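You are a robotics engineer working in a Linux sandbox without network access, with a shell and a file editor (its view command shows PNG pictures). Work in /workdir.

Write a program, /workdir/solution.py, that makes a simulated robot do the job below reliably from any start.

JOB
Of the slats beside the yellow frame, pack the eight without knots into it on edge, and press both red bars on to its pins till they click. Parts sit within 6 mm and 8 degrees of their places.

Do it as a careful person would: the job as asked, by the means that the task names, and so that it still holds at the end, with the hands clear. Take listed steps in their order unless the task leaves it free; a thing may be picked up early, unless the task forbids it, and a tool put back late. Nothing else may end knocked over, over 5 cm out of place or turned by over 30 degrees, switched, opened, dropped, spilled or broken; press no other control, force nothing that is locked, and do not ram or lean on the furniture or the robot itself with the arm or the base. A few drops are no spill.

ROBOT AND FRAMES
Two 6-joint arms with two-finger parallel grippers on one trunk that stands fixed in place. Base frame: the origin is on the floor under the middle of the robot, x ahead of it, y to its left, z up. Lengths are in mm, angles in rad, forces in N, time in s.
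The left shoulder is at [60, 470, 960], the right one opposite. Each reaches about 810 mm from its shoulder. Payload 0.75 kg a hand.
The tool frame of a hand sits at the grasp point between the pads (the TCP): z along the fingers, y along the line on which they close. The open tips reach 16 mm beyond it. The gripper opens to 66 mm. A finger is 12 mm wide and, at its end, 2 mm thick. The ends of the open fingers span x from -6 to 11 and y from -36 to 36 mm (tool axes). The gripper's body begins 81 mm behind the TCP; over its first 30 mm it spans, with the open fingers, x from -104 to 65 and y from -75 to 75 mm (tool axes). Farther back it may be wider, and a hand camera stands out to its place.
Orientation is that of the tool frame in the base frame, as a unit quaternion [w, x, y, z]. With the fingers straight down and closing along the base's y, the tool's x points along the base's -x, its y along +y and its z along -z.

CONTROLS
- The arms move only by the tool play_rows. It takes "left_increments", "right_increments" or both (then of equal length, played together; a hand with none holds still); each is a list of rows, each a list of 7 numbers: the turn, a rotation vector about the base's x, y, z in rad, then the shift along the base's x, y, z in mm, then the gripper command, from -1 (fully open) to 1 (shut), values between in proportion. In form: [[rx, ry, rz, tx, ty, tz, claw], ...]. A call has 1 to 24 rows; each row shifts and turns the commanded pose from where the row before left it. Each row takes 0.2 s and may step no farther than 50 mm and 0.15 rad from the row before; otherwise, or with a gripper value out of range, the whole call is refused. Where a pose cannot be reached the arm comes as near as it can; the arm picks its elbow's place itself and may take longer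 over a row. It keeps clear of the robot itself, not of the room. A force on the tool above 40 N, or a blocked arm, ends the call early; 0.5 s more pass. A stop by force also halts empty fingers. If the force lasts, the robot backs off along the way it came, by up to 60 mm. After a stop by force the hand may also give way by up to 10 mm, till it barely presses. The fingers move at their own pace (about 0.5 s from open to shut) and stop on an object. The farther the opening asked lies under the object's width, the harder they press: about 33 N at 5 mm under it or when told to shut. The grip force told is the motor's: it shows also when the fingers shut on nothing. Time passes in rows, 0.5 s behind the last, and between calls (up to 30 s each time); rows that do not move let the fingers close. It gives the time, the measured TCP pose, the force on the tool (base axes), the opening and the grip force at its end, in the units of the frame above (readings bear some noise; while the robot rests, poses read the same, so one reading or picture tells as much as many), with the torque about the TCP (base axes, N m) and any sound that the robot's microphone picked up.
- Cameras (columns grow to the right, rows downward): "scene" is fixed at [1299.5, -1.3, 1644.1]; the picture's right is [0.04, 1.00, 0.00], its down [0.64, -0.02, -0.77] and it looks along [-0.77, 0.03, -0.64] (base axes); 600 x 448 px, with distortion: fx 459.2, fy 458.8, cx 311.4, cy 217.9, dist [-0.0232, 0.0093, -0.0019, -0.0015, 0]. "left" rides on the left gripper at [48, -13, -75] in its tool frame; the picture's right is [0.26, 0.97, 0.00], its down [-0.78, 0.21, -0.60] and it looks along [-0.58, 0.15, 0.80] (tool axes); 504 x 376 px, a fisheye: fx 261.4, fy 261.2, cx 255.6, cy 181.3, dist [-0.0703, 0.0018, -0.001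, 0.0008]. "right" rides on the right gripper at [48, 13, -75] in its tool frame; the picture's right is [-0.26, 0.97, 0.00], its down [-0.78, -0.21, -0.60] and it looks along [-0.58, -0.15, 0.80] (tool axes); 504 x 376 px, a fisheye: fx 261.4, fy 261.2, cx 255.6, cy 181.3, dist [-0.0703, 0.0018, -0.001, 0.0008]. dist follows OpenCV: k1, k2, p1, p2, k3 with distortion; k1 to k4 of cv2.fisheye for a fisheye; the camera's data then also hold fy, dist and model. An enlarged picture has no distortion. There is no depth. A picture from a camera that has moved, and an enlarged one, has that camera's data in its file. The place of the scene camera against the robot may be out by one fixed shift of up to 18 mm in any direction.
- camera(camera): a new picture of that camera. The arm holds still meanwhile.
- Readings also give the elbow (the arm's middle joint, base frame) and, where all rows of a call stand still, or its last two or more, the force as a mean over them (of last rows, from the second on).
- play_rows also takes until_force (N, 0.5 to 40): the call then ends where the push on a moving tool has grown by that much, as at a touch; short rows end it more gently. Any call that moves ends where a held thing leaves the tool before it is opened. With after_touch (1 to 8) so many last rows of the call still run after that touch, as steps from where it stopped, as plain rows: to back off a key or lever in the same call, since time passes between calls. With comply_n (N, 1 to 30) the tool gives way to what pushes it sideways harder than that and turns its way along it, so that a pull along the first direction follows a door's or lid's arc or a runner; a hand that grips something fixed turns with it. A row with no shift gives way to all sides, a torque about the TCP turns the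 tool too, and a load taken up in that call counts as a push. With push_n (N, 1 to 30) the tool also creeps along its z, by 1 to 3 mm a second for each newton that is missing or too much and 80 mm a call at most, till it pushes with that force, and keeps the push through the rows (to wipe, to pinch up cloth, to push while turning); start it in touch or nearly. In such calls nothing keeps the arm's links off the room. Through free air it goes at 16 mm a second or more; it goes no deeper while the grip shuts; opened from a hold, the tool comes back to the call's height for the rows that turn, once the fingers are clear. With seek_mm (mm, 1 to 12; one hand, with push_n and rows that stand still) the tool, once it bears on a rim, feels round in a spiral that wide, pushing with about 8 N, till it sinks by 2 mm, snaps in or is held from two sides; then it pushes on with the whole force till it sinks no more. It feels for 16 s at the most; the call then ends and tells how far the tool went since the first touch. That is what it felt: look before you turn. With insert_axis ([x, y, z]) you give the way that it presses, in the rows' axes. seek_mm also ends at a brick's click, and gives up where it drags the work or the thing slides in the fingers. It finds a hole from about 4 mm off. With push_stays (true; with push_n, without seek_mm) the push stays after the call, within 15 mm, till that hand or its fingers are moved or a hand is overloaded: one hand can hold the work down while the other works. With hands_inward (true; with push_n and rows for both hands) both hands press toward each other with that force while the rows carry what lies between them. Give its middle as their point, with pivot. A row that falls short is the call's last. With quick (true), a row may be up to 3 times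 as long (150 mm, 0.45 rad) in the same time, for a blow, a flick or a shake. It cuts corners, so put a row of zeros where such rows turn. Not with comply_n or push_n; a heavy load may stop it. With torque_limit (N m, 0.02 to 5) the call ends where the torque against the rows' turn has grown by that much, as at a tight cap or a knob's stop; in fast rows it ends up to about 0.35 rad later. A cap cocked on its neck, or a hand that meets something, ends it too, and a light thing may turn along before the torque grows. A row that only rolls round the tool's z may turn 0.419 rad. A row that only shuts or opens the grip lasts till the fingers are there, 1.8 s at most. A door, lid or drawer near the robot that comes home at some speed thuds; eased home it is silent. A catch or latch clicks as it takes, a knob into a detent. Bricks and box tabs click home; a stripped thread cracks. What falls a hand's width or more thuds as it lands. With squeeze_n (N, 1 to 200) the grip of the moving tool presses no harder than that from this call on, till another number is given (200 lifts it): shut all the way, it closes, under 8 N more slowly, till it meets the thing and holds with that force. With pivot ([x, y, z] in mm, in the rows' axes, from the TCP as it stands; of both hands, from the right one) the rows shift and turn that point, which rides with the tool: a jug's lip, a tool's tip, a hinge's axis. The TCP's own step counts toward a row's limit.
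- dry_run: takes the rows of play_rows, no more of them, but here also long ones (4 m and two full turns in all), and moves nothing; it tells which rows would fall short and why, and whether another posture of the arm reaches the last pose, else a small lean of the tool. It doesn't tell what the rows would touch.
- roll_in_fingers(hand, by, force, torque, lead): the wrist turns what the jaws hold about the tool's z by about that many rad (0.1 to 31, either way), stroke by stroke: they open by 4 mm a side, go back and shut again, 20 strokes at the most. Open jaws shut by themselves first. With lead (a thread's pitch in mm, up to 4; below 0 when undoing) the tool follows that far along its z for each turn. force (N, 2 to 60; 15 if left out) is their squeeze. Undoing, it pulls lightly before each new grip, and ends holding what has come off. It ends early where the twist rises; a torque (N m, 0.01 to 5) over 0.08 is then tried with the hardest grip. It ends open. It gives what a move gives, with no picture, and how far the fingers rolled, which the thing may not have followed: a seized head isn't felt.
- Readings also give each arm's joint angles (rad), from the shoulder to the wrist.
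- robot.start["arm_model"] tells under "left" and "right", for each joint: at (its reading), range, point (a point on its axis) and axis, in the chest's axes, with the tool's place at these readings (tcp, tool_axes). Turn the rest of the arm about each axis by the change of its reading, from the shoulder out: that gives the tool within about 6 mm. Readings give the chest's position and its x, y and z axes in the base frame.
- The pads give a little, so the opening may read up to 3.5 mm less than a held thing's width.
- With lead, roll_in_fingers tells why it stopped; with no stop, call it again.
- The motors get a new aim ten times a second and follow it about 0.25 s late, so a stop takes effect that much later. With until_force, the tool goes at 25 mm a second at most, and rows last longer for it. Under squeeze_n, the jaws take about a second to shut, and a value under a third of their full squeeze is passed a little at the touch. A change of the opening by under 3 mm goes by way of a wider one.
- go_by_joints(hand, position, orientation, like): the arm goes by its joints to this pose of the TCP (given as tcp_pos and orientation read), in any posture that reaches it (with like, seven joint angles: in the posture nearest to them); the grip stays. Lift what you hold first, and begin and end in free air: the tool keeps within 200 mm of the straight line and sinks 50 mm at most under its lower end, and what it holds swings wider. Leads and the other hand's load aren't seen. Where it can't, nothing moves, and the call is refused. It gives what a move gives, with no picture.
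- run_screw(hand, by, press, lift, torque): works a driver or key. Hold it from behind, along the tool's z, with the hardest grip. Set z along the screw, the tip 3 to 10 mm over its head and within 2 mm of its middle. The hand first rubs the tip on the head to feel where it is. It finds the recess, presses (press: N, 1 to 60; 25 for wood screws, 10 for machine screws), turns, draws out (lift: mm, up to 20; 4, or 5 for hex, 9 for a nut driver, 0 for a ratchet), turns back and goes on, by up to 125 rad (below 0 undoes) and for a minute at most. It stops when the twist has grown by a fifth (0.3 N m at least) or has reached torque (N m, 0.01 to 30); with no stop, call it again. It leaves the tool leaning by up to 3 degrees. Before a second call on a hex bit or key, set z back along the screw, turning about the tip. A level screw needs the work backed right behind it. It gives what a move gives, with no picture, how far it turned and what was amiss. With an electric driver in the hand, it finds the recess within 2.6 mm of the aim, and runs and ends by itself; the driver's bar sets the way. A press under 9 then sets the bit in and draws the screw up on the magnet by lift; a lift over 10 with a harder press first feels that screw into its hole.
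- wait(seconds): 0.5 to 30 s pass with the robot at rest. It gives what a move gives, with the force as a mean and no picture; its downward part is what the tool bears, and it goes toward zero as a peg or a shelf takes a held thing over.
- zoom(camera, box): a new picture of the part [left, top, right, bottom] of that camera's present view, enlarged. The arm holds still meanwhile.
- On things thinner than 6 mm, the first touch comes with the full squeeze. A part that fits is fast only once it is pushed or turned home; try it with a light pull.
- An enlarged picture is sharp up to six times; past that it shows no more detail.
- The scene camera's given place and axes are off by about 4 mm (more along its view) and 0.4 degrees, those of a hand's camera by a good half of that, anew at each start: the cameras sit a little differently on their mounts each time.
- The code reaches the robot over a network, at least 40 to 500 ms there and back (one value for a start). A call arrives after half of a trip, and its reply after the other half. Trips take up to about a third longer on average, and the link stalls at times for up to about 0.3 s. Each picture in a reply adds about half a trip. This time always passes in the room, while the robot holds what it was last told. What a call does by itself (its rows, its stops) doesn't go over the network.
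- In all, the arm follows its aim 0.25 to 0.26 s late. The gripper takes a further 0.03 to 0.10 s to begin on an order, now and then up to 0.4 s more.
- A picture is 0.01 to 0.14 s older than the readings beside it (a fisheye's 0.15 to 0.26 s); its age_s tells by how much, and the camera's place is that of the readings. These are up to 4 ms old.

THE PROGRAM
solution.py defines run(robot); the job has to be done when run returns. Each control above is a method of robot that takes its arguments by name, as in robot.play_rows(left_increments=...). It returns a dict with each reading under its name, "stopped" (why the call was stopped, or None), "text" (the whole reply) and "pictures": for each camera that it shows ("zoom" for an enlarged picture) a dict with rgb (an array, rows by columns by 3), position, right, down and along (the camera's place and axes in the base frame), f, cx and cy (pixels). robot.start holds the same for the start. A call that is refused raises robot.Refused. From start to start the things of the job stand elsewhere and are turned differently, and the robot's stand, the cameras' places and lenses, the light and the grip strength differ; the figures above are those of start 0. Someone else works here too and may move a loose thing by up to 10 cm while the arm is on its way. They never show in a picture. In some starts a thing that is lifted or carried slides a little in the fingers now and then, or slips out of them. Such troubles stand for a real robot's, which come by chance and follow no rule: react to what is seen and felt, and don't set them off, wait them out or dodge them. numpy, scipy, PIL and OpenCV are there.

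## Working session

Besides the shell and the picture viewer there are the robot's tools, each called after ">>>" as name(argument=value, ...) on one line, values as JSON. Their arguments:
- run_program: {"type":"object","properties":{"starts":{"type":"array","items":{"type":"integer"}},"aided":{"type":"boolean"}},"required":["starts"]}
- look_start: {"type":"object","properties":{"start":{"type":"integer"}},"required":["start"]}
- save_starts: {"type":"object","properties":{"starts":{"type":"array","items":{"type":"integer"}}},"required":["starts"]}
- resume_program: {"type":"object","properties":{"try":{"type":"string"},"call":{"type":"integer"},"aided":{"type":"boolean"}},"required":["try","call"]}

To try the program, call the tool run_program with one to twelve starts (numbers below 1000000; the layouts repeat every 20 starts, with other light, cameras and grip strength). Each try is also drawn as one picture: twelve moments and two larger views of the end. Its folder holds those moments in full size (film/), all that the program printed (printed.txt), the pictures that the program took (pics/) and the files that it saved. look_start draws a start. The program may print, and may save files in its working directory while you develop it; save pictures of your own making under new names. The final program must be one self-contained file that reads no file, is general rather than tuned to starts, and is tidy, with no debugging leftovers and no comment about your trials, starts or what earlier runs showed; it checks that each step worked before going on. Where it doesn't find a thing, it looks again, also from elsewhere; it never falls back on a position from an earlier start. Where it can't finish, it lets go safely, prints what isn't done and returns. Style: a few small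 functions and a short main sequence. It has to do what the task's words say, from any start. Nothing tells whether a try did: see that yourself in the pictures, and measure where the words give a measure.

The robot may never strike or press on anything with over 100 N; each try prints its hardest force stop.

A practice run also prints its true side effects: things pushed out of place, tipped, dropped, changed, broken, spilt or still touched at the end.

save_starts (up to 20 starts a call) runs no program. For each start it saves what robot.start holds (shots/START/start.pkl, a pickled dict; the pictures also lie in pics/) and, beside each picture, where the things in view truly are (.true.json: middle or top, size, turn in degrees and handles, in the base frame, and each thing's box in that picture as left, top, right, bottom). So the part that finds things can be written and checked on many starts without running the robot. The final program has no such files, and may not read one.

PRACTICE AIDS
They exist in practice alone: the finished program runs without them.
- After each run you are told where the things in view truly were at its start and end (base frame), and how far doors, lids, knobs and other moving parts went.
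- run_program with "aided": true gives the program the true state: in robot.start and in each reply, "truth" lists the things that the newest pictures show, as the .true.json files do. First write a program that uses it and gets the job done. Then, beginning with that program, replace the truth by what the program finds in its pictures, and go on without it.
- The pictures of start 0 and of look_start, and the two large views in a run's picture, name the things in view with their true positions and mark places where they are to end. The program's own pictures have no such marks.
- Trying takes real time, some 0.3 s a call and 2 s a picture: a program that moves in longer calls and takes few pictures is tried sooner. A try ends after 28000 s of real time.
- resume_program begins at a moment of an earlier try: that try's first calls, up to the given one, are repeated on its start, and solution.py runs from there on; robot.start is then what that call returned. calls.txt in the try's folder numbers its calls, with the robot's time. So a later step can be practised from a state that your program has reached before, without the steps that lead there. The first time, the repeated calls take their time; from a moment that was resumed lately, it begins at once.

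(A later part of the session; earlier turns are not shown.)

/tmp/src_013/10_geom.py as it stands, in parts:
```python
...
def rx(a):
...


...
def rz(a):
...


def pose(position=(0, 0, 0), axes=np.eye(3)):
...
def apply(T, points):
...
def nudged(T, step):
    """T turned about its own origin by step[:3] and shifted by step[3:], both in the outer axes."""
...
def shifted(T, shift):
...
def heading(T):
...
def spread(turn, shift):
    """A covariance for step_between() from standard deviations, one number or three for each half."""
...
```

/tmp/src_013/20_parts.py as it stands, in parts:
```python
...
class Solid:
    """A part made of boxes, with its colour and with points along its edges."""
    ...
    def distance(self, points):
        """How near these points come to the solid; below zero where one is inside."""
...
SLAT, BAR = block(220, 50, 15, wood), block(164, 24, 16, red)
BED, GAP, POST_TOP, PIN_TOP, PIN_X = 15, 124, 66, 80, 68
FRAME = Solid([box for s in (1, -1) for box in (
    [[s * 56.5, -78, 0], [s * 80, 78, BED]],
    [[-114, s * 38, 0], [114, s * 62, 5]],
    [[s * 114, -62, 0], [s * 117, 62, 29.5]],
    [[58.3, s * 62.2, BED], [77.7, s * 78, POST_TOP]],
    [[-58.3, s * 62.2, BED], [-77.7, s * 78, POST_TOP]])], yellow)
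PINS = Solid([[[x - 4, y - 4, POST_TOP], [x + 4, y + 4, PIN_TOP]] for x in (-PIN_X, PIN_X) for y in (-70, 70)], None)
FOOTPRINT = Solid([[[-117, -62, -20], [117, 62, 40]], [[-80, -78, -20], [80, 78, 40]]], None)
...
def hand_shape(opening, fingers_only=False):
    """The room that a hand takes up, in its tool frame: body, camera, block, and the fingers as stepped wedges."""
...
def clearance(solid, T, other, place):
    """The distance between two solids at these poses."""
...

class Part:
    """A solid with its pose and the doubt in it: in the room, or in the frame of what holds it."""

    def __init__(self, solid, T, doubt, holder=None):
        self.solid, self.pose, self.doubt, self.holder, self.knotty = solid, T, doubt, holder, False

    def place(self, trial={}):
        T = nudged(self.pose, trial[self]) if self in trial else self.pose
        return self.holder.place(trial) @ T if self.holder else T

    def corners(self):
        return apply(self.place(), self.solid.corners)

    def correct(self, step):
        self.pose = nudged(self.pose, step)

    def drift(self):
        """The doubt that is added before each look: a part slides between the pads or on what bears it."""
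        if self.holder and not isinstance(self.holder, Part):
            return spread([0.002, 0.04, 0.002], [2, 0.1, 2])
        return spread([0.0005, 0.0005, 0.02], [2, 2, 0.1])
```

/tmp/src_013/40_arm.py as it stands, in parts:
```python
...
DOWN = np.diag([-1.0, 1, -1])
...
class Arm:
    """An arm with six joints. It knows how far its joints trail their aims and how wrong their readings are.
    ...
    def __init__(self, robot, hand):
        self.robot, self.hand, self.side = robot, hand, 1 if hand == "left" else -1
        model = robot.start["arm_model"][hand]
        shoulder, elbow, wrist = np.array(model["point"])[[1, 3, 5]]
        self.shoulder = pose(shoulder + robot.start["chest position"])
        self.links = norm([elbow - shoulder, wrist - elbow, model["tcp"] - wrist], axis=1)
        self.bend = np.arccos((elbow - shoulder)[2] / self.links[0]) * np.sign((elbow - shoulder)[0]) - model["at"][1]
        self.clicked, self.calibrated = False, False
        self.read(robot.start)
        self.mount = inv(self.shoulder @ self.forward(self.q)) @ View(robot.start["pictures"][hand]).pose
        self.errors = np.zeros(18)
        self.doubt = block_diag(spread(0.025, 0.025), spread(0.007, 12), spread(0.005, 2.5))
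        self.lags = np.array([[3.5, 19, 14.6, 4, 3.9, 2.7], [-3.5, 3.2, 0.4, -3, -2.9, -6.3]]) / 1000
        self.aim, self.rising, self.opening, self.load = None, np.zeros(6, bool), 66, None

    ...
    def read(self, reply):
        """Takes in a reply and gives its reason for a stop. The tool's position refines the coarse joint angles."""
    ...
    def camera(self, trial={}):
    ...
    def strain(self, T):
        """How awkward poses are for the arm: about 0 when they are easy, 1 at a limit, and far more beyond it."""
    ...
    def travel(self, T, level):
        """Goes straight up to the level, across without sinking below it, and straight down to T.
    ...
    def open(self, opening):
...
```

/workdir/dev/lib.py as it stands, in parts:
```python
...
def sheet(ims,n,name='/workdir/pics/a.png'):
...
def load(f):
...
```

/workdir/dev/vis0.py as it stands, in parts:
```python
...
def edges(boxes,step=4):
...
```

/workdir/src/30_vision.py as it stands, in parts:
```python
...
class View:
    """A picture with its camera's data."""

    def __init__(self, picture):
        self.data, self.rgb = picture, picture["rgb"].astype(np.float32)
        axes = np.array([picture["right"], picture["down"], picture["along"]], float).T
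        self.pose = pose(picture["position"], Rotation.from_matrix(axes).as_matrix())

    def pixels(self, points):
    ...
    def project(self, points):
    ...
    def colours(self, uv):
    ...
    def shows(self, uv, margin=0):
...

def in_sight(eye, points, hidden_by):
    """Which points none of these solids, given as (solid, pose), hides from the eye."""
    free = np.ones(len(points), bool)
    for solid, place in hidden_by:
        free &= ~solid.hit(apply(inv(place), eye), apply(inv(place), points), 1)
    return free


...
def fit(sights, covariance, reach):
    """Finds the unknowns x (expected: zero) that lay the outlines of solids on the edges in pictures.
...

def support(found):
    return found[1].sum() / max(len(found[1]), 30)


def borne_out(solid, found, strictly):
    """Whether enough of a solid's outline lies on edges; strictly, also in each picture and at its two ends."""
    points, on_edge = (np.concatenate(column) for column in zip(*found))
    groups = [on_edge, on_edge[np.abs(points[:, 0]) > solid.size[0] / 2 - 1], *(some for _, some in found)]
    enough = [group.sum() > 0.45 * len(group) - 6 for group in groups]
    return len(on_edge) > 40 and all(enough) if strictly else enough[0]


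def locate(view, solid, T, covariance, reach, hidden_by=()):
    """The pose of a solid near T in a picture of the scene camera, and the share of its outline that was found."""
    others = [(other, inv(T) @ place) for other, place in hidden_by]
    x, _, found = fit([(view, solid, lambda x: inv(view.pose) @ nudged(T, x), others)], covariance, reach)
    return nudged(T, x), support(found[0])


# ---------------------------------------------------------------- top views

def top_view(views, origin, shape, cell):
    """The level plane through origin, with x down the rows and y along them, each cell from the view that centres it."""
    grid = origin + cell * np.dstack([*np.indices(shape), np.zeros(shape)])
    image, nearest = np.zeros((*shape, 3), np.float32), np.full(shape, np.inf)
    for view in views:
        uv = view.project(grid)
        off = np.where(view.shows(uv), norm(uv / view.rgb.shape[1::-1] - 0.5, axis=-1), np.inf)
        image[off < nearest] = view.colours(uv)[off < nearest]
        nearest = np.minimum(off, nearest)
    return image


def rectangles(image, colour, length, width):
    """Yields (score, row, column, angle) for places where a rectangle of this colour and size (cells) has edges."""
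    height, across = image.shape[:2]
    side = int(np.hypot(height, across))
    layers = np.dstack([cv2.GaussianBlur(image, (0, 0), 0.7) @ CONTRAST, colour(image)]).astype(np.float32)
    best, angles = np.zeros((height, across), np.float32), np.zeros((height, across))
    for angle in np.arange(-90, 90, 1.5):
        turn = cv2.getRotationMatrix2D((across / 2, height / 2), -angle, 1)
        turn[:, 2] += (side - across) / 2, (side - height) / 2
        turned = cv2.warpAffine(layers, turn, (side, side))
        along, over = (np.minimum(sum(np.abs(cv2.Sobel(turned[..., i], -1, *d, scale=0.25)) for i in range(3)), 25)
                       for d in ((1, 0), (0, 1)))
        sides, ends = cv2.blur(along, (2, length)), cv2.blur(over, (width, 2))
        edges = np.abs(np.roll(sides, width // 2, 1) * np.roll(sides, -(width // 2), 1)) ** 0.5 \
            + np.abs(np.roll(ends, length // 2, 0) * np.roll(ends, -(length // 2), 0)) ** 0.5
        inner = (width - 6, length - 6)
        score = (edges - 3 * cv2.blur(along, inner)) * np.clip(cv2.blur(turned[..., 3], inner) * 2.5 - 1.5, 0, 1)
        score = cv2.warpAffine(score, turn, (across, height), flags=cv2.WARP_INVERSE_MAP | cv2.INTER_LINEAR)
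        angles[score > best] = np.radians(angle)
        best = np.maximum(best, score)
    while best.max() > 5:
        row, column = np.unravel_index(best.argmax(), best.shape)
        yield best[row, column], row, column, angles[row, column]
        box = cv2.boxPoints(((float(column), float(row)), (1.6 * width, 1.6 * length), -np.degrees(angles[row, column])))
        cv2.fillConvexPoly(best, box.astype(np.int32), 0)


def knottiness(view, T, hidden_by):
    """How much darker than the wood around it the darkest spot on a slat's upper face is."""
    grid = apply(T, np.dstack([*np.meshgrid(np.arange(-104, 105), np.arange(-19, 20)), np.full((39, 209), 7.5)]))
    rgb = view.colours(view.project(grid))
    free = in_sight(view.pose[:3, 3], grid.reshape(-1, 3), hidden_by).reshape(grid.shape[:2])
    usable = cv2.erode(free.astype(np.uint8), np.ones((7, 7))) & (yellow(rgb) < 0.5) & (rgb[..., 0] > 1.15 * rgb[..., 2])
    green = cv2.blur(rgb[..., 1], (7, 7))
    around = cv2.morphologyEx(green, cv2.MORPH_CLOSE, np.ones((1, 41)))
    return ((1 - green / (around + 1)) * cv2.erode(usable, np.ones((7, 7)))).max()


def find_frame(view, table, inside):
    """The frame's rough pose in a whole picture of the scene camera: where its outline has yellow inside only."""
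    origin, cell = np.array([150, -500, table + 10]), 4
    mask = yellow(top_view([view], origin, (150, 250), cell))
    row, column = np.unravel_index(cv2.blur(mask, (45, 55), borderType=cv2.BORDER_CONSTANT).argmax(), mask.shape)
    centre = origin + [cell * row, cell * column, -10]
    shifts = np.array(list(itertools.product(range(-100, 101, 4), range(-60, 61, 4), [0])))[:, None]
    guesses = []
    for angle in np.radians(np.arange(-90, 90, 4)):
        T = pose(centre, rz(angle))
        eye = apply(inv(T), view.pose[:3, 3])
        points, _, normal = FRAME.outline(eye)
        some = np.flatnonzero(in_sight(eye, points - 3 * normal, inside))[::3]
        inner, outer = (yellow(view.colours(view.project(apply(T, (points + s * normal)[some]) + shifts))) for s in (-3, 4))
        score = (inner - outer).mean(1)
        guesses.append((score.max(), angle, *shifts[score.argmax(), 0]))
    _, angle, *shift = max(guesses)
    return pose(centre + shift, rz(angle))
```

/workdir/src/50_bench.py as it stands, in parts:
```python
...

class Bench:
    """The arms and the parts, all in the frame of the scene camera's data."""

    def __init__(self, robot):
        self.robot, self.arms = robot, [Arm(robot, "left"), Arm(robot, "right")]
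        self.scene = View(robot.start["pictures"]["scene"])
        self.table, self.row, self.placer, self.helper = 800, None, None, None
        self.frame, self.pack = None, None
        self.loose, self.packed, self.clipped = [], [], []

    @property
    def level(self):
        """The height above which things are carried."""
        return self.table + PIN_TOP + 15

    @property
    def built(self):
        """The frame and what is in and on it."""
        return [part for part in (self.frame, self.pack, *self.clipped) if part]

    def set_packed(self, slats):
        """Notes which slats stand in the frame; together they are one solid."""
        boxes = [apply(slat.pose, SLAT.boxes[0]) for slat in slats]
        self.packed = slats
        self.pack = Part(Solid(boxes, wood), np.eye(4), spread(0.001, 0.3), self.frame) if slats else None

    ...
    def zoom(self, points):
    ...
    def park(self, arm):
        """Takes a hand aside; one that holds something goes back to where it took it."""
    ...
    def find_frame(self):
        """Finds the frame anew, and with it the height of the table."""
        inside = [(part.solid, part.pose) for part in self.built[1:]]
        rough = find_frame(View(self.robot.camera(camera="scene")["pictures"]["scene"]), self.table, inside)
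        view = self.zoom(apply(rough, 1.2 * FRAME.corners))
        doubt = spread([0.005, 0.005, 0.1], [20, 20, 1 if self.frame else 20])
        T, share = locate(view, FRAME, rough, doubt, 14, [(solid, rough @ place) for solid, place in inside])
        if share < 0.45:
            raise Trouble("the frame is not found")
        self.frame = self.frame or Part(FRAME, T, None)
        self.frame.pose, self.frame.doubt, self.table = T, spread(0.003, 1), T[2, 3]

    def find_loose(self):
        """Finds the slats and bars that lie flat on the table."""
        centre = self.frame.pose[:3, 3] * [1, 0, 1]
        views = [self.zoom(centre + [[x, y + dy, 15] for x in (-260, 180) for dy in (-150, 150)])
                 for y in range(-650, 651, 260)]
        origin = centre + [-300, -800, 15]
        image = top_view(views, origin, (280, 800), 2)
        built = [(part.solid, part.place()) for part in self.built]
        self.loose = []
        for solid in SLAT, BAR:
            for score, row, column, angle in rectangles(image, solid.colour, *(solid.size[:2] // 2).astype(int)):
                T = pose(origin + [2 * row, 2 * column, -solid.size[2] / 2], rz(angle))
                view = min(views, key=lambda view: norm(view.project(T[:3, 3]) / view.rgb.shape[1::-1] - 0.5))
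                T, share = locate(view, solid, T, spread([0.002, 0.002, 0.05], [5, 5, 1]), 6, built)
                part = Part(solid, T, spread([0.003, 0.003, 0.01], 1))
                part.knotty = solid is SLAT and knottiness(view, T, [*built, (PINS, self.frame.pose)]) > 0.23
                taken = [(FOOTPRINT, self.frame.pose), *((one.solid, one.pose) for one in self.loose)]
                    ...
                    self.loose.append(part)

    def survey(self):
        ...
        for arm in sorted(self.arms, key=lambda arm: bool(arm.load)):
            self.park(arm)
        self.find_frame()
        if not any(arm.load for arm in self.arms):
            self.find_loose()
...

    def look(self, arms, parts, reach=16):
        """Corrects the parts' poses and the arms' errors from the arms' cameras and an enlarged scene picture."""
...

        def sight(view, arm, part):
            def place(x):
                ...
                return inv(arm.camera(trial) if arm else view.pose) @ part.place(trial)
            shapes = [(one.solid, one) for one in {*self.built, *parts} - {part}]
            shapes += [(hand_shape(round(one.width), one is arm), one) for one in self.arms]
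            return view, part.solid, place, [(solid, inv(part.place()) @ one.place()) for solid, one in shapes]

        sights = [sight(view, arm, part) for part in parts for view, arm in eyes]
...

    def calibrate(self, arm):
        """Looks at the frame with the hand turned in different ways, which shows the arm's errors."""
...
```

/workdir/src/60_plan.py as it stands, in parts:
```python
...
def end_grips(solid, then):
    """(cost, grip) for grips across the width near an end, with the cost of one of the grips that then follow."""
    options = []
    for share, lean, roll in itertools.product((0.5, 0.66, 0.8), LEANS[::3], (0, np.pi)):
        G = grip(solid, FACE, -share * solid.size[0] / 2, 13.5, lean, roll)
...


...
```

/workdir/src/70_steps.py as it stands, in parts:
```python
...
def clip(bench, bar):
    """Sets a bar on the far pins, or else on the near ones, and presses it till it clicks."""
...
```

```bash
cd /workdir && python - <<'E'
def sub(f,a,b):
    s=open(f).read(); assert s.count(a)==1,(f,a,s.count(a)); open(f,'w').write(s.replace(a,b))
s=open('src/30_vision.py').read()
i=s.index('def locate('); j=s.index('# ---------------------------------------------------------------- top views')
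s=s[:i]+'''def locate(views, solid, T, covariance, reach, hidden_by):
    """The pose of a solid near T, and the share of its outline that was found, in the picture that shows it worst."""
    others = [(other, inv(T) @ place) for other, place in hidden_by]
    sights = [(view, solid, lambda x, view=view: inv(view.pose) @ nudged(T, x), others) for view in views]
    x, _, found = fit(sights, covariance, reach)
    return nudged(T, x), min(map(support, found))


'''+s[j:]
s=s.replace('''def knottiness(''','''def guesses(views, corner, shape, solid, roll=0):
    """Yields (score, pose) for where the solid seems to rest, rolled by this angle, on the plane through corner."""
    length, width, height = np.abs(rx(roll)) @ solid.size
    image = top_view(views, corner + [0, 0, height], shape, 2)
    for score, row, column, angle in rectangles(image, solid.colour, int(length / 2), int(width / 2)):
        yield score, pose(corner + [2 * row, 2 * column, height / 2], rz(angle) @ rx(roll))


def knottiness(''')
s=s.replace("    guesses = []\n","    options = []\n").replace("guesses.append((score.max()","options.append((score.max()").replace("max(guesses)","max(options)")
open('src/30_vision.py','w').write(s)
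E
cat > dev/t14.py <<'E'
exec(open('dev/lib.py').read())
def setup(f):
    d=pickle.load(open(f,'rb'))
    ft=[t for t in d['truth'] if 'frame' in t['name']][0]
    yaw=ft['yaw']%180-90; W=d['frame']@inv(pose(np.array(ft['centre'])-[0,0,40],rz(np.radians(yaw))))
    W=pose(d['frame'][:3,3]-(np.array(ft['centre'])-[0,0,40]))
    tr=[(t,apply(W,t['centre'])) for t in d['truth'] if 'slat' in t['name'] or 'bar' in t['name']]
    built=[(FRAME,d['frame'])]+([(Solid([apply(p,SLAT.boxes[0]) for p in d['packed']],wood),d['frame'])] if d['packed'] else [])
    return d,tr,built
def nearest(T,tr):
    t,c=min(tr,key=lambda t:norm(t[1]-T[:3,3])); e=T[:3,3]-c
    return t,e,(np.degrees(heading(T))-t.get('yaw',0)+90)%180-90
if __name__=='__main__':
  for name,k in ('23/drop2',1),('24/drop1',3),('24/drop6',3),('28/drop3',1),('33/drop1',1),('33/drop4',3),('34/drop6',0),('34/drop6',3),('25/drop2',1),('37/drop2',3):
    d,tr,built=setup(f'runs/014_start{name}.pkl'); p,C,Th,w=d['hands'][k]; v=View(p); v.pose=C; t0=time.time()
    zs=[View(z) for z in d['zooms']]; tab=d['frame'][2,3]; res=[]
    hid=built+[(hand_shape(66,True),Th)]
    for solid,(h,roll) in itertools.product((SLAT,BAR),((0,0),(15,0),(35,0),(66,0),(0,np.pi/2),(15,np.pi/2),(66,np.pi/2))):
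        for sc,T in itertools.islice(guesses([v],np.array([d['row']-190,Th[1,3]-200,tab+h]),(190,200),solid,roll),4):
            z=min(zs,key=lambda view: norm(view.project(T[:3, 3]) / view.rgb.shape[1::-1] - 0.5))
            T,sh=locate([v,z],solid,T,spread([.15,.15,.05],[5,5,8]),10,hid)
            res.append((sh,sc,h,roll,T,solid))
    print(name,k,len(res),round(time.time()-t0))
    acc=[]
    for sh,sc,h,roll,T,solid in sorted(res,key=lambda r:-r[0]):
        room=min(clearance(solid,T,*o) for o in built+acc)
        if sh>.4 and room>-4:
            acc.append((solid,T)); t,e,a=nearest(T,tr)
            print(f"   {sh:.2f} sc{sc:.0f} h{h} r{roll:.0f} z{T[2,3]-tab:.0f} tilt{np.degrees(np.arccos(abs(T[2,2]))):.0f} room{room:.0f} |",t['name'][:6],t['centre'],t.get('tilt'),e,round(a))
E
python dev/t14.py
```

```text
23/drop2 1 14 20
   0.77 sc29 h35 r0 z32 tilt4 room1 | clean  [481.0, 137.0, 830.0] 4 [-6.3 -2.3  1.5] 0
   0.77 sc31 h15 r0 z30 tilt5 room-1 | clean  [481.0, 137.0, 830.0] 4 [ 1.1 -2.4  0.3] 0
   0.73 sc31 h66 r2 z93 tilt80 room0 | clean  [490.0, 82.0, 891.0] 90 [-1.8  0.7  1.8] 0
24/drop1 3 25 24
   0.82 sc38 h15 r0 z25 tilt5 room18 | clean  [382.0, -81.0, 822.0] 180 [ 1.3 -0.3  3.2] -1
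   0.62 sc40 h0 r0 z12 tilt2 room41 | clean  [354.0, -223.0, 807.0] 0 [ 2.4 -0.8  4.5] 0
   0.51 sc17 h35 r0 z26 tilt3 room-1 | clean  [354.0, -223.0, 807.0] 0 [ 1.5 -0.1 18.9] 0
24/drop6 3 26 22
   0.67 sc34 h15 r0 z25 tilt4 room17 | clean  [382.0, -81.0, 822.0] 180 [1.1 0.1 2.5] -1
   0.59 sc32 h0 r0 z10 tilt4 room21 | clean  [355.0, -206.0, 807.0] 0 [ 1.2 -1.2  3. ] 1
   0.45 sc11 h35 r0 z32 tilt6 room3 | clean  [355.0, -206.0, 807.0] 0 [-17.    2.6  24.6] 0
28/drop3 1 18 21
   0.76 sc9 h0 r2 z20 tilt87 room26 | clean  [389.0, 104.0, 823.0] 180 [-152.5  118.    -3. ] -85
   0.66 sc31 h15 r0 z31 tilt11 room-0 | clean  [389.0, 104.0, 823.0] 180 [ 2.4 -2.6  7.6] 0
33/drop1 1 19 21
   0.97 sc32 h15 r0 z22 tilt1 room0 | clean  [524.0, 95.0, 823.0] 0 [-1.   0.8 -1.2] 0
   0.83 sc21 h35 r0 z23 tilt4 room-1 | clean  [524.0, 95.0, 823.0] 0 [-1.5  0.6  0.2] 0
   0.69 sc31 h0 r0 z6 tilt2 room-0 | clean  [486.0, 124.0, 807.0] 0 [-1.1  1.4 -1. ] 0
   0.42 sc15 h15 r2 z41 tilt81 room-3 | clean  [524.0, 95.0, 823.0] 0 [-10.3  -4.4  18.2] 0
33/drop4 3 23 20
   0.68 sc23 h0 r2 z33 tilt85 room4 | clean  [509.0, -92.0, 832.0] 32 [3.4 0.7 1.1] -5
   0.48 sc18 h15 r2 z39 tilt81 room8 | clean  [506.0, -137.0, 824.0] 6 [-23.3 -26.1  14.8] 0
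34/drop6 0 25 21
   0.92 sc36 h15 r0 z25 tilt5 room127 | keeper [486.0, 374.0, 823.0] 0 [0.1 2.8 1.9] 0
   0.82 sc36 h15 r0 z11 tilt19 room2 | clean  [518.0, 478.0, 807.0] 0 [-0.3  5.6  4.1] 0
   0.82 sc18 h0 r0 z5 tilt2 room2 | clean  [516.0, 320.0, 807.0] 0 [ 0.8  3.3 -1.6] 0
   0.67 sc40 h0 r0 z4 tilt1 room-1 | clean  [518.0, 478.0, 807.0] 0 [-0.   5.9 -3. ] 1
   0.50 sc18 h0 r0 z7 tilt7 room-1 | knotty [504.0, 392.0, 807.0] 0 [0.9 1.5 0.4] 0
   0.49 sc29 h15 r2 z32 tilt84 room-3 | keeper [486.0, 374.0, 823.0] 0 [-3.1  1.   8.7] 0
   0.47 sc11 h0 r2 z18 tilt88 room-2 | clean  [518.0, 478.0, 807.0] 0 [-1.7 -8.5 10.9] 0
34/drop6 3 25 22
   0.79 sc25 h15 r0 z35 tilt8 room135 | clean  [513.0, -155.0, 836.0] 11 [-0.1 -1.5 -0.5] 0
   0.65 sc30 h0 r0 z32 tilt8 room-4 | clean  [513.0, -155.0, 836.0] 11 [ 8.5 -0.3 -3.6] 0
   0.61 sc24 h15 r0 z11 tilt0 room11 | clean  [509.0, -212.0, 807.0] 0 [-4.3  1.4  3.9] 0
   0.56 sc14 h0 r0 z6 tilt2 room41 | clean  [493.0, -66.0, 807.0] 0 [-0.4  0.1 -0.5] 0
   0.48 sc11 h15 r0 z13 tilt4 room-1 | clean  [493.0, -66.0, 807.0] 0 [-0.9 -0.   6.5] 0
25/drop2 1 13 17
   0.92 sc34 h15 r2 z40 tilt85 room-1 | clean  [483.0, 158.0, 841.0] 90 [-0.2  2.3 -1.2] 0
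   0.86 sc6 h0 r0 z13 tilt19 room18 | clean  [490.0, 34.0, 807.0] 0 [-1.7  1.4  5.9] 0
   0.70 sc30 h15 r2 z41 tilt88 room-2 | clean  [488.0, 113.0, 841.0] 90 [0.4 1.7 0.2] 1
37/drop2 3 21 21
   0.90 sc25 h0 r0 z6 tilt1 room289 | clean  [385.0, -256.0, 807.0] 0 [ 0.1 -0.6 -0.7] 0
   0.62 sc36 h0 r0 z6 tilt2 room101 | clean  [385.0, -104.0, 807.0] 0 [ 0.7  0.4 -1.1] 0
   0.47 sc25 h15 r0 z13 tilt1 room18 | knotty [402.0, -181.0, 807.0] 0 [-4.1  3.8  5.8] 0
```

```bash
cd /workdir && python - <<'E'
def sub(f,a,b):
    s=open(f).read(); assert s.count(a)==1,(f,a,s.count(a)); open(f,'w').write(s.replace(a,b))
def cut(f,a,b,new):
    s=open(f).read(); i=s.index(a); j=s.index(b,i) if b else len(s); open(f,'w').write(s[:i]+new+s[j:])
P,V,A,B,N,S='src/20_parts.py src/30_vision.py src/40_arm.py src/50_bench.py src/60_plan.py src/70_steps.py'.split()

sub(P,'''class Part:''','''def overlaps(solid, T, others):
    """Whether a solid at this pose reaches well into one of the others, given as (solid, pose)."""
    core = apply(T, (solid.edges[0] - 5 * solid.edges[2])[::3] * [0.95, 1, 1])
    return any(other.distance(apply(inv(place), core)) < 0 for other, place in others)


def shapes(parts):
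    return [(part.solid, part.place()) for part in parts]


class Part:''')
sub(P,'self.holder, self.knotty = solid, T, doubt, holder, False','self.holder, self.knots = solid, T, doubt, holder, 0')

sub(V,'''    def __init__(self, picture):
        self.data, self.rgb = picture, picture["rgb"].astype(np.float32)
        axes = np.array([picture["right"], picture["down"], picture["along"]], float).T
        self.pose = pose(picture["position"], Rotation.from_matrix(axes).as_matrix())
''','''    def __init__(self, picture):
        self.data, self.rgb = picture, picture["rgb"].astype(np.float32)
        axes = np.array([picture["right"], picture["down"], picture["along"]], float).T
        self.pose = pose(picture["position"], Rotation.from_matrix(axes).as_matrix())
''')
sub(V,'''

def in_sight(''','''
    def off_centre(self, points):
        uv = self.project(points)
        return np.where(self.shows(uv), norm(uv / self.rgb.shape[1::-1] - 0.5, axis=-1), np.inf)


def in_sight(''')
cut(V,'def top_view(','def rectangles(','''def top_view(views, origin, shape, cell):
    """The level plane through origin, x down the rows and y along them, each cell from the view that centres it."""
    grid = origin + cell * np.dstack([*np.indices(shape), np.zeros(shape)])
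    off = np.array([view.off_centre(grid) for view in views])
    images = [view.colours(view.project(grid)) for view in views]
    return np.choose(off.argmin(0)[..., None], images) * np.isfinite(off.min(0))[..., None]


''')
cut(V,'def support(','def borne_out(','')
cut(V,'def locate(','# ---------------------------------------------------------------- top views','''def locate(views, solid, T, covariance, reach, hidden_by):
    """The pose of a solid near T, and the share of its outline that was found in the picture that shows it worst.

    The first picture is the scene camera's; any other is from a camera whose pose may be a little off.
    """
    def sight(index, view):
        def place(x):
            return inv(nudged(view.pose, x[6 * index:][:6]) if index else view.pose) @ nudged(T, x[:6])
        return view, solid, place, [(other, inv(T) @ where) for other, where in hidden_by]

    covariance = block_diag(covariance, *[spread(0.005, 2.5)] * (len(views) - 1))
    x, _, found = fit([sight(*one) for one in enumerate(views)], covariance, reach)
    share = min((on_edge.sum() + 3) / (len(on_edge) + 3) for _, on_edge in found)
    return nudged(T, x[:6]), share * (sum(len(on_edge) for _, on_edge in found) > 40)


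''')

cut(B,'class Bench:','    @property\n    def built','''RESTS = [(height, roll) for height in (0, 15, POST_TOP) for roll in (0, np.pi / 2)]
KNOTTY = 0.23


class Bench:
    """The arms and the parts, all in the frame of the scene camera's data."""

    def __init__(self, robot):
        self.robot, self.arms = robot, [Arm(robot, "left"), Arm(robot, "right")]
        self.scene = View(robot.start["pictures"]["scene"])
        self.table, self.row, self.placer, self.helper = 800, None, None, None
        self.frame, self.pack, self.current, self.surveyed = None, None, None, False
        self.loose, self.packed, self.clipped, self.rejects = [], [], [], []

    @property
    def level(self):
        """The height above which things are carried."""
        return 15 + max([self.table + PIN_TOP] + [part.corners()[:, 2].max() for part in self.loose])

''')
sub(B,'''    def set_packed(''','''    def needed(self, solid):
        return 8 - len(self.packed) if solid is SLAT else 2 - len(self.clipped)

    def usable(self, solid):
        """The loose parts of this kind that are to go into the frame."""
        parts = [part for part in self.loose if part.solid is solid and part.knots < KNOTTY]
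        return sorted(parts, key=lambda part: part.knots)[:self.needed(solid)]

    def set_packed(''')
sub(B,'T, share = locate(view, FRAME,','T, share = locate([view], FRAME,')
cut(B,'    def find_loose(','    def look(','''    def knots(self, view, solid, T):
        """How knotty a part is. A slat that was seen to have knots keeps them, though they may be covered now."""
        if solid is not SLAT or T[2, 3] > self.table + 14:
            return 0
        seen = knottiness(view, T, [*shapes(self.built + self.loose), (PINS, self.frame.pose)])
        return max([seen] + [one.knots for one in self.rejects if norm(one.pose[:3, 3] - T[:3, 3]) < 12])

    def take_stock(self, views, strays, flat):
        """Lists the loose parts: the best of these strays, and those of the guesses for flat ones that hold true."""
        def view_of(T):
            return min(views, key=lambda view: view.off_centre(T[:3, 3]))

        self.loose = []
        for _, part in sorted(strays, key=lambda stray: -stray[0]):
            if not overlaps(part.solid, part.pose, shapes(self.built + self.loose)):
                part.knots = self.knots(view_of(part.pose), part.solid, part.pose)
                self.loose.append(part)
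        for solid, score, T in flat:
            known = shapes(self.built + self.loose)
            T, share = locate([view_of(T)], solid, T, spread([0.002, 0.002, 0.05], [5, 5, 1]), 6, known)
            part = Part(solid, T, spread([0.003, 0.003, 0.01], 1))
            part.knots = self.knots(view_of(T), solid, T)
            if share > 0.6 or part.knots > KNOTTY and score > 28:
                if not overlaps(solid, T, [*known, (FOOTPRINT, self.frame.pose)]):
                    self.loose.append(part)

    def search(self, solids, y):
        """Gives (share, part) for what a hand's camera and the scene camera both show near y, however it lies."""
        arm, spot = max(self.arms, key=lambda arm: arm.side * y), np.array([self.row, y, self.table])
        posts = [pose(spot, rx(-arm.side * tilt)) @ pose([-130, 0, 260], DOWN) for tilt in (0, 0.15, 0.3, 0.45, 0.6)]
        arm.opening = 66
        arm.travel(next((T for T in posts if arm.strain(T) < 1), posts[-1]), self.level + 40)
        views = [self.zoom(spot + list(itertools.product((-170, 200), (-170, 170), (0, 90)))),
                 View(self.robot.camera(camera=arm.hand)["pictures"][arm.hand])]
        views[1].pose, hidden_by = arm.camera(), [*shapes(self.built), (hand_shape(66, True), arm.place())]
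        self.park(arm)
        return [stray for solid in solids for stray in find_strays(views, solid, spot, hidden_by)]

    def find_loose(self):
        """Finds the slats and bars. While some are missing, it searches outward from where the last one was."""
        centre = self.frame.pose[:3, 3] * [1, 0, 1]
        views = [self.zoom(centre + [[x, y + dy, 15] for x in (-260, 180) for dy in (-150, 150)])
                 for y in range(-650, 651, 260)]
        flat = [(solid, *guess) for solid in (SLAT, BAR)
                for guess in guesses(views, centre + [-300, -800, 0], (280, 800), solid)]
        strays, lost = [], self.current.pose[1, 3] if self.current else 0
        self.take_stock(views, strays, flat)
        self.row = self.row or np.median([part.pose[0, 3] for part in self.loose] + [centre[0]])
        for y in lost + np.array(sorted(range(-1300, 1301, 130), key=abs)):
            missing = [solid for solid in (SLAT, BAR) if len(self.usable(solid)) < self.needed(solid)]
            if missing and abs(y) < 700:
                strays += self.search(missing, y)
                self.take_stock(views, strays, flat)
        self.rejects = [part for part in self.loose if part.knots > KNOTTY] if not self.current else self.rejects

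    def survey(self):
        """Takes the hands aside and finds the parts. The arm on the frame's side is to place them."""
        for arm in sorted(self.arms, key=lambda arm: bool(arm.load)):
            self.park(arm)
        self.find_frame()
        if not self.placer:
            for arm in self.arms:
                self.calibrate(arm)
            self.helper, self.placer = sorted(self.arms, key=lambda arm: arm.side * self.frame.pose[1, 3])
        if not any(arm.load for arm in self.arms):
            self.find_loose()
            self.surveyed = True

''')
sub(B,'''        self.park(arm)
        arm.calibrated = True
''','''        self.park(arm)
''')
sub(B,'''            shapes = [(one.solid, one) for one in {*self.built, *parts} - {part}]
            shapes += [(hand_shape(round(one.width), one is arm), one) for one in self.arms]
            return view, part.solid, place, [(solid, inv(part.place()) @ one.place()) for solid, one in shapes]
''','''            others = shapes({*self.built, *parts} - {part})
            others += [(hand_shape(round(one.width), one is arm), one.place()) for one in self.arms]
            return view, part.solid, place, [(solid, inv(part.place()) @ T) for solid, T in others]
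''')
sub(B,'''RESTS = [(height, roll) for height in (0, 15, POST_TOP) for roll in (0, np.pi / 2)]
''','')
sub(A,'''        self.clicked, self.calibrated = False, False
''','''        self.clicked = False
''')
sub(V,'''def knottiness(''','''def find_strays(views, solid, spot, hidden_by):
    """Yields (share, part) for parts near the spot, flat, tilted or on edge, on the table or on something else."""
    for view, height, roll in itertools.product(views, (0, 15, POST_TOP), (0, np.pi / 2)):
        for score, T in itertools.islice(guesses([view], spot + [-190, -190, height], (200, 190), solid, roll), 4):
            for tilt in (0, 0.4, -0.4)[:3 if height == 0 and not roll else 1] if score > 12 else ():
                start = shifted(T, [0, 0, 20 * abs(tilt)]) @ pose(axes=rx(tilt))
                found, share = locate(views, solid, start, spread([0.06, 0.06, 0.05], [5, 5, 6]), 10, hidden_by)
                if share > 0.6 and apply(found, solid.corners)[:, 2].min() > spot[2] - 5:
                    yield share - 0.1 * abs(tilt), Part(solid, found, spread([0.1, 0.1, 0.02], 3))


def knottiness(''')
E
cat > dev/t15.py <<'E'
exec(open('dev/t14.py').read().split("if __name__")[0])
import multiprocessing as mp
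def one(f):
    d,tr,built=setup(f); out=[]; t0=time.time()
    b=object.__new__(Bench); b.frame=Part(FRAME,d['frame'],None); b.table=d['frame'][2,3]; b.clipped=[]; b.rejects=[]; b.loose=[]; b.row=d['row']; b.current=None
    b.set_packed([Part(SLAT,p,None) for p in d['packed']])
    zs=[View(z) for z in d['zooms']]; it=iter(zs); b.zoom=lambda *a: next(it); used=[]
    odd=[c for t,c in tr if c[2]>b.table+12 and not (abs(c[2]-b.table-41)<2 and any(norm(apply(d['frame'],p[:3,3])-c)<6 for p in d['packed']))]
    if odd: b.current=Part(SLAT,pose(odd[-1]),None)
    def search(solids,y):
        k=int(np.argmin([abs(h[2][1,3]-y) for h in d['hands']]))
        if k in used: return []
        used.append(k); p,C,Th,w=d['hands'][k]; v=View(p); v.pose=C; spot=np.array([b.row,np.clip(y,Th[1,3]-60,Th[1,3]+60),b.table])
        z=min(zs,key=lambda z:z.off_centre(spot))
        return [s for solid in solids for s in find_strays([z,v],solid,spot,built+[(hand_shape(66,True),Th)])]
    b.search=search; b.find_loose(); seen=set()
    for p in b.loose:
        t,e,a=nearest(p.pose,tr); dup=id(t) in seen; seen.add(id(t)); tilt=np.degrees(np.arccos(abs(p.pose[2,2])))
        bad=dup or norm(e)>7 or (p.knots>KNOTTY)!=('knotty' in t['name']) or abs(tilt-min(t.get('tilt',0),180-t.get('tilt',0)))>10
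        if bad or t['centre'][2]>812: out.append(f"\n      {'BAD' if bad else 'ok '} {t['name'][:6]}{t['centre']}/{t.get('tilt')} e{e} a{a:.0f} tilt{tilt:.0f} k{p.knots:.2f}")
    miss=[t for t,c in tr if id(t) not in seen and not any(norm(apply(d['frame'],p[:3,3])-c)<6 for p in d['packed'])]
    k=[p.knots for p in b.loose if p.solid is SLAT]
    return f"{f[9:-4]} searched{used} {time.time()-t0:.0f}s knots {max(x for x in k if x<KNOTTY):.2f}/{min([x for x in k if x>KNOTTY]+[9]):.2f} "+' '.join(f"MISS {t['name'][:6]}{t['centre']}" for t in miss)+''.join(out)
fs=[f'runs/014_start{n}.pkl' for n in sys.argv[1:]] or sorted(glob.glob('runs/014_*/drop*.pkl'))
cv2.setNumThreads(1)
with mp.get_context('fork').Pool(2) as p:
    for r in p.imap(one,fs): print(r,flush=True)
E
timeout 570 python dev/t15.py 21/drop3 23/drop1 24/drop1 25/drop1 25/drop2 28/drop2 33/drop1 33/drop2 34/drop2 34/drop3 36/drop2 37/drop2 39/drop1 23/drop2
```

```text
start21/drop3 searched[] 23s knots 0.16/0.34 
start23/drop1 searched[1] 63s knots 0.09/0.33 
      ok  clean [481.0, 137.0, 830.0]/4 e[-1.2  0.6 -2.6] a0 tilt4 k0.00
start24/drop1 searched[3, 1, 2, 0] 159s knots 0.07/0.33 MISS clean [387.0, -51.0, 807.0]
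      BAD clean [361.0, 295.0, 807.0]/0 e[10.1 -7.5 13.6] a-1 tilt6 k0.00
      BAD clean [396.0, 208.0, 807.0]/0 e[ 9.2 -5.2 13.3] a-1 tilt6 k0.00
      BAD clean [396.0, 208.0, 807.0]/0 e[-1.5  1.6 -2.2] a-0 tilt2 k0.00
      BAD clean [328.0, 487.0, 807.0]/0 e[ 9.2 -9.1 12.6] a-1 tilt5 k0.00
      BAD clean [382.0, -81.0, 822.0]/180 e[-3.5  1.3  2.3] a-0 tilt21 k0.00
      BAD clean [345.0, -366.0, 807.0]/0 e[6.1 0.5 9.4] a0 tilt2 k0.00
start25/drop1 searched[1] 62s knots 0.08/0.34 
      ok  clean [483.0, 158.0, 841.0]/90 e[-0.   0.5 -0.9] a0 tilt90 k0.00
start25/drop2 searched[1] 63s knots 0.09/0.34 
      ok  clean [483.0, 158.0, 841.0]/90 e[-0.2  1.  -1.2] a1 tilt89 k0.00
start28/drop2 searched[1, 3, 0, 2] 149s knots 0.09/0.29 
      ok  clean [389.0, 104.0, 823.0]/180 e[ 1.7 -0.6  0.6] a0 tilt2 k0.00
      BAD clean [386.0, -373.0, 807.0]/0 e[-11.8  -1.   -1.4] a0 tilt2 k0.05
      BAD clean [421.0, -286.0, 807.0]/0 e[ 1.  -1.1 -2.3] a0 tilt1 k0.29
      BAD knotty[404.0, 392.0, 807.0]/0 e[65.9 39.3 65.7] a2 tilt10 k0.00
      BAD clean [381.0, -199.0, 807.0]/0 e[24.1 68.6  0.3] a2 tilt0 k0.39
start33/drop1 searched[1] 65s knots 0.22/0.34 
      ok  clean [524.0, 95.0, 823.0]/0 e[-1.1  1.1 -1.7] a-0 tilt1 k0.00
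start33/drop2 searched[3, 1] 94s knots 0.22/0.34 
      ok  clean [524.0, 95.0, 823.0]/0 e[-1.2  1.2 -1.8] a-0 tilt1 k0.00
      ok  clean [506.0, -137.0, 822.0]/0 e[-1.1 -0.4 -1.4] a0 tilt1 k0.00
start34/drop2 searched[0] 72s knots 0.08/0.38 MISS knotty[504.0, 392.0, 807.0]
      ok  keeper[486.0, 374.0, 823.0]/0 e[ 0.3  1.8 -0.9] a0 tilt3 k0.00
      BAD clean [518.0, 478.0, 807.0]/0 e[1.2 4.2 5.6] a0 tilt19 k0.08
start34/drop3 searched[0, 1, 3] 138s knots 0.09/9.00 MISS knotty[504.0, 392.0, 807.0] MISS knotty[503.0, -130.0, 807.0]
      ok  keeper[486.0, 374.0, 823.0]/0 e[ 0.4  1.7 -0.7] a0 tilt4 k0.00
      BAD clean [590.0, 228.0, 807.0]/0 e[ 6.  -9.3 13.9] a-1 tilt4 k0.00
      ok  clean [540.0, -80.0, 822.0]/0 e[-0.4  0.  -1.1] a0 tilt1 k0.00
start36/drop2 searched[] 23s knots 0.09/0.36 
start37/drop2 searched[3] 53s knots 0.08/0.34 
      ok  clean [398.0, -61.0, 820.0]/173 e[ 0.9 -0.5  0. ] a0 tilt7 k0.00
      BAD clean [385.0, -104.0, 807.0]/0 e[ 0.4 -1.2  0.3] a0 tilt1 k0.35
      BAD clean [436.0, 86.0, 841.0]/90 e[ 40.9 -30.7  50.1] a1 tilt87 k0.00
start39/drop1 searched[] 34s knots 0.08/0.35 
start23/drop2 searched[1] 68s knots 0.09/0.34 
      ok  clean [490.0, 82.0, 891.0]/90 e[ 1.9 -3.7  1.4] a-1 tilt88 k0.00
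      ok  clean [481.0, 137.0, 830.0]/4 e[-0.5 -0.2 -1.8] a0 tilt4 k0.00
```

```bash
cd /workdir && grep -h survey runs/014_start28/log.txt runs/014_start33/log.txt | cut -c1-60; cat > /tmp/t.py <<'E'
exec(open('dev/t14.py').read().split("if __name__")[0])
rows=[]
for f in sorted(glob.glob('runs/014_*/drop1.pkl'))+['runs/014_start28/drop2.pkl']:
    d,tr,built=setup(f); zs=[View(z) for z in d['zooms']]
    for t,c in tr:
        if 'slat' not in t['name'] or t['centre'][2]>810: continue
        T=pose(c,rz(np.radians(t.get('yaw',0)))); v=min(zs,key=lambda v:v.off_centre(c))
        T,sh=locate([v],SLAT,T,spread([0.002, 0.002, 0.05], [5, 5, 1]), 6, built)
        k=knottiness(v,T,built+[(PINS,d['frame'])])
        grid = apply(T,np.dstack([*np.meshgrid(np.arange(-115, 116), np.arange(-28, 29)), np.full((57, 231), 7.5)]))
        hv=[]
        for p,C,Th,w in d['hands']:
            h=View(p); h.pose=C; hv.append((abs(Th[1,3]-c[1]),h,Th))
        _,h,Th=min(hv,key=lambda x:x[0])
        rows.append((k,t['name'][:5],f[14:-4],t['centre'],v.colours(v.project(grid)),h.colours(h.project(grid)),knottiness(h,T,built+[(hand_shape(66,True),Th)])))
cl=sorted([r for r in rows if r[1]=='clean'],key=lambda r:-r[0])[:8]; kn=sorted([r for r in rows if r[1]!='clean'],key=lambda r:r[0])[:8]
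for r in cl+kn: print(round(r[0],2),round(r[6],2),*r[1:4])
print('hand clean max',sorted(round(float(r[6]),2) for r in rows if r[1]=='clean')[-8:],'knot',sorted(round(float(r[6]),2) for r in rows if r[1]!='clean'))
sheet([cv2.resize(i,None,fx=1.5,fy=1.5) for r in cl+kn for i in r[4:6]],4)
E
python /tmp/t.py
```

```text
  15   14.6 survey [7, 3, 2] [382.8  78.9 805.3] -2.1
  63  146.6 survey [7, 3, 2] [382.8  79.  805.3] -2.1
 294  645.6 survey [4, 3, 2] [382.8  78.9 805.2] -2.1
 358  782.1 survey [3, 3, 2] [382.8  78.9 805.3] -2.1
  14   15.2 survey [8, 2, 2] [543.9   9.3 801.2] 1.2
  76  193.4 survey [6, 2, 2] [543.9   9.2 801.3] 1.2
 133  331.4 survey [4, 2, 2] [543.9   9.1 801.4] 1.2
 175  448.7 survey [4, 2, 2] [543.9   9.1 801.4] 1.2
 231  582.7 survey [3, 3, 2] [543.9   9.1 801.5] 1.2
 287  707.8 survey [3, 3, 2] [544.    9.  801.5] 1.2
0.58 0.4 clean 24/drop1 [387.0, -51.0, 807.0]
0.56 0.54 clean 33/drop1 [486.0, 124.0, 807.0]
0.3 0.09 clean 28/drop2 [421.0, -286.0, 807.0]
0.23 0.13 clean 28/drop1 [421.0, -286.0, 807.0]
0.09 0.06 clean 37/drop1 [394.0, 410.0, 807.0]
0.09 0.06 clean 36/drop1 [535.0, 173.0, 807.0]
0.09 0.09 clean 36/drop1 [488.0, 336.0, 807.0]
0.09 0.07 clean 34/drop1 [518.0, 478.0, 807.0]
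0.33 0.31 knott 24/drop1 [353.0, 392.0, 807.0]
0.33 0.31 knott 28/drop1 [404.0, 392.0, 807.0]
0.33 0.31 knott 28/drop2 [404.0, 392.0, 807.0]
0.33 0.31 knott 23/drop1 [503.0, 342.0, 807.0]
0.34 0.32 knott 34/drop1 [503.0, 392.0, 807.0]
0.34 0.31 knott 21/drop1 [404.0, 392.0, 807.0]
0.34 0.06 knott 33/drop1 [503.0, 292.0, 807.0]
0.34 0.33 knott 37/drop1 [403.0, 342.0, 807.0]
hand clean max [0.13, 0.13, 0.22, 0.25, 0.26, 0.28, 0.4, 0.54] knot [0.06, 0.3, 0.31, 0.31, 0.31, 0.31, 0.31, 0.31, 0.31, 0.32, 0.33, 0.35, 0.35, 0.35, 0.36, 0.37, 0.38, 0.38]
```

View /workdir/pics/a.png

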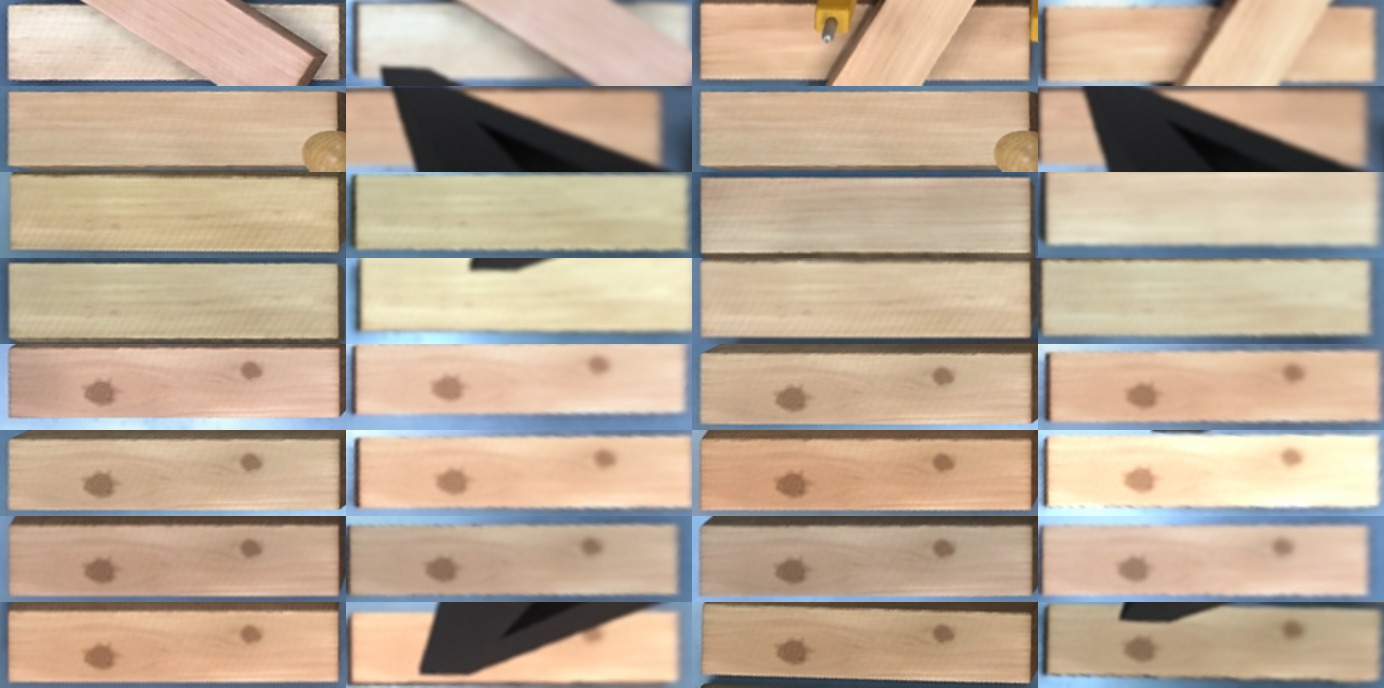

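```bash
cd /workdir && cat > dev/ed.py <<'E'
def sub(f,a,b):
    s=open(f).read(); assert s.count(a)==1,(f,a,s.count(a)); open(f,'w').write(s.replace(a,b))
def cut(f,a,b,new):
    s=open(f).read(); i=s.index(a); j=s.index(b,i) if b else len(s); open(f,'w').write(s[:i]+new+s[j:])
P,V,A,B,N,S='src/20_parts.py src/30_vision.py src/40_arm.py src/50_bench.py src/60_plan.py src/70_steps.py'.split()
E
python - <<'E'
exec(open('dev/ed.py').read())
cut(V,'def knottiness(','def find_frame(','''def knottiness(view, T, hidden_by):
    """How much darker than the wood all round it the darkest spot on a slat's upper face is."""
    grid = apply(T, np.dstack([*np.meshgrid(np.arange(-107, 108), np.arange(-22, 23)), np.full((45, 215), 7.5)]))
    green = cv2.blur(view.colours(view.project(grid))[..., 1], (5, 5))
    free = in_sight(view.pose[:3, 3], grid.reshape(-1, 3), hidden_by).reshape(green.shape)
    inner = cv2.erode(np.pad(free[1:-1, 1:-1], 1).astype(np.uint8), np.ones((1, 7))) > 0
    around = np.where(inner, 255, green)
    for _ in range(45):
        around = np.maximum(green, cv2.erode(around, np.ones((3, 3))))
    return (1 - green / (around + 1)).max()


''')
E
python /tmp/t.py
cat > dev/t16.py <<'E'
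# knot scores in the first surveys of all runs
exec(open('dev/lib.py').read())
import multiprocessing as mp
def one(r):
    fs=sorted(glob.glob(r+'/pics/*zoom.png'))[:7]; zs=[View(load(f[:-4])) for f in fs[1:]]
    l=[x for x in open(r+'/log.txt') if 'survey' in x][0]; F=pose(list(map(float,l.split('[')[2].split(']')[0].split())),rz(np.radians(float(l.split(']')[-1]))))
    b=object.__new__(Bench); b.frame=Part(FRAME,F,None); b.table=F[2,3]; b.clipped=[]; b.rejects=[]; b.loose=[]; b.row=None; b.current=None; b.set_packed([])
    it=iter(zs); b.zoom=lambda *a: next(it); b.search=lambda *a:[]; b.find_loose()
    k=sorted(round(float(p.knots),2) for p in b.loose if p.solid is SLAT)
    return f'{r[5:]} {len(k)} {len(b.loose)-len(k)} {k[-4:]}'
cv2.setNumThreads(1)
with mp.get_context('fork').Pool(2) as p:
    for r in p.imap(one,sorted(glob.glob('runs/01[2-4]_*'))): print(r,flush=True)
E
timeout 500 python dev/t16.py
```

```text
0.08 0.1 clean 36/drop1 [500.0, 41.0, 807.0]
0.08 0.04 clean 36/drop1 [535.0, 173.0, 807.0]
0.07 0.05 clean 33/drop1 [517.0, -480.0, 807.0]
0.07 0.05 clean 37/drop1 [404.0, 495.0, 807.0]
0.07 0.04 clean 25/drop1 [484.0, 553.0, 807.0]
0.07 0.03 clean 21/drop1 [434.0, 541.0, 807.0]
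0.07 0.06 clean 34/drop1 [590.0, 228.0, 807.0]
0.07 0.05 clean 36/drop1 [518.0, 418.0, 807.0]
0.34 0.32 knott 24/drop1 [353.0, 392.0, 807.0]
0.36 0.35 knott 28/drop1 [404.0, 392.0, 807.0]
0.36 0.35 knott 28/drop2 [404.0, 392.0, 807.0]
0.36 0.05 knott 33/drop1 [503.0, 292.0, 807.0]
0.36 0.33 knott 23/drop1 [503.0, 342.0, 807.0]
0.36 0.33 knott 21/drop1 [404.0, 392.0, 807.0]
0.37 0.33 knott 25/drop1 [504.0, 392.0, 807.0]
0.37 0.35 knott 34/drop1 [503.0, 392.0, 807.0]
hand clean max [0.09, 0.1, 0.12, 0.12, 0.13, 0.13, 0.14, 0.51] knot [0.05, 0.32, 0.32, 0.33, 0.33, 0.33, 0.34, 0.35, 0.35, 0.35, 0.36, 0.36, 0.36, 0.36, 0.37, 0.37, 0.39, 0.41]
012_start1 10 2 [0.06, 0.06, 0.35, 0.4]
012_start10 10 2 [0.07, 0.07, 0.37, 0.42]
012_start11 10 2 [0.07, 0.07, 0.36, 0.43]
012_start12 10 2 [0.07, 0.07, 0.37, 0.42]
012_start3 10 2 [0.07, 0.1, 0.37, 0.42]
012_start4 10 2 [0.07, 0.07, 0.36, 0.43]
012_start7 10 2 [0.07, 0.07, 0.36, 0.4]
012_start8 10 2 [0.06, 0.07, 0.35, 0.38]
013_start0 10 2 [0.07, 0.07, 0.37, 0.41]
013_start10 10 2 [0.07, 0.07, 0.37, 0.42]
013_start11 10 2 [0.07, 0.07, 0.36, 0.43]
013_start12 10 2 [0.07, 0.07, 0.37, 0.42]
013_start2 10 2 [0.06, 0.07, 0.35, 0.39]
013_start6 10 2 [0.06, 0.08, 0.36, 0.42]
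013_start7 10 2 [0.07, 0.07, 0.36, 0.4]
013_start9 10 2 [0.07, 0.07, 0.36, 0.41]
014_start21 10 2 [0.07, 0.07, 0.36, 0.42]
014_start23 10 2 [0.07, 0.1, 0.36, 0.42]
014_start24 10 2 [0.06, 0.07, 0.34, 0.41]
014_start25 10 2 [0.07, 0.07, 0.36, 0.39]
014_start28 10 2 [0.06, 0.07, 0.35, 0.42]
014_start33 10 2 [0.07, 0.07, 0.35, 0.38]
014_start34 10 2 [0.07, 0.07, 0.37, 0.41]
014_start36 10 2 [0.07, 0.08, 0.37, 0.43]
014_start37 10 2 [0.07, 0.07, 0.37, 0.42]
014_start39 11 2 [0.07, 0.36, 0.42, 1.0]
```

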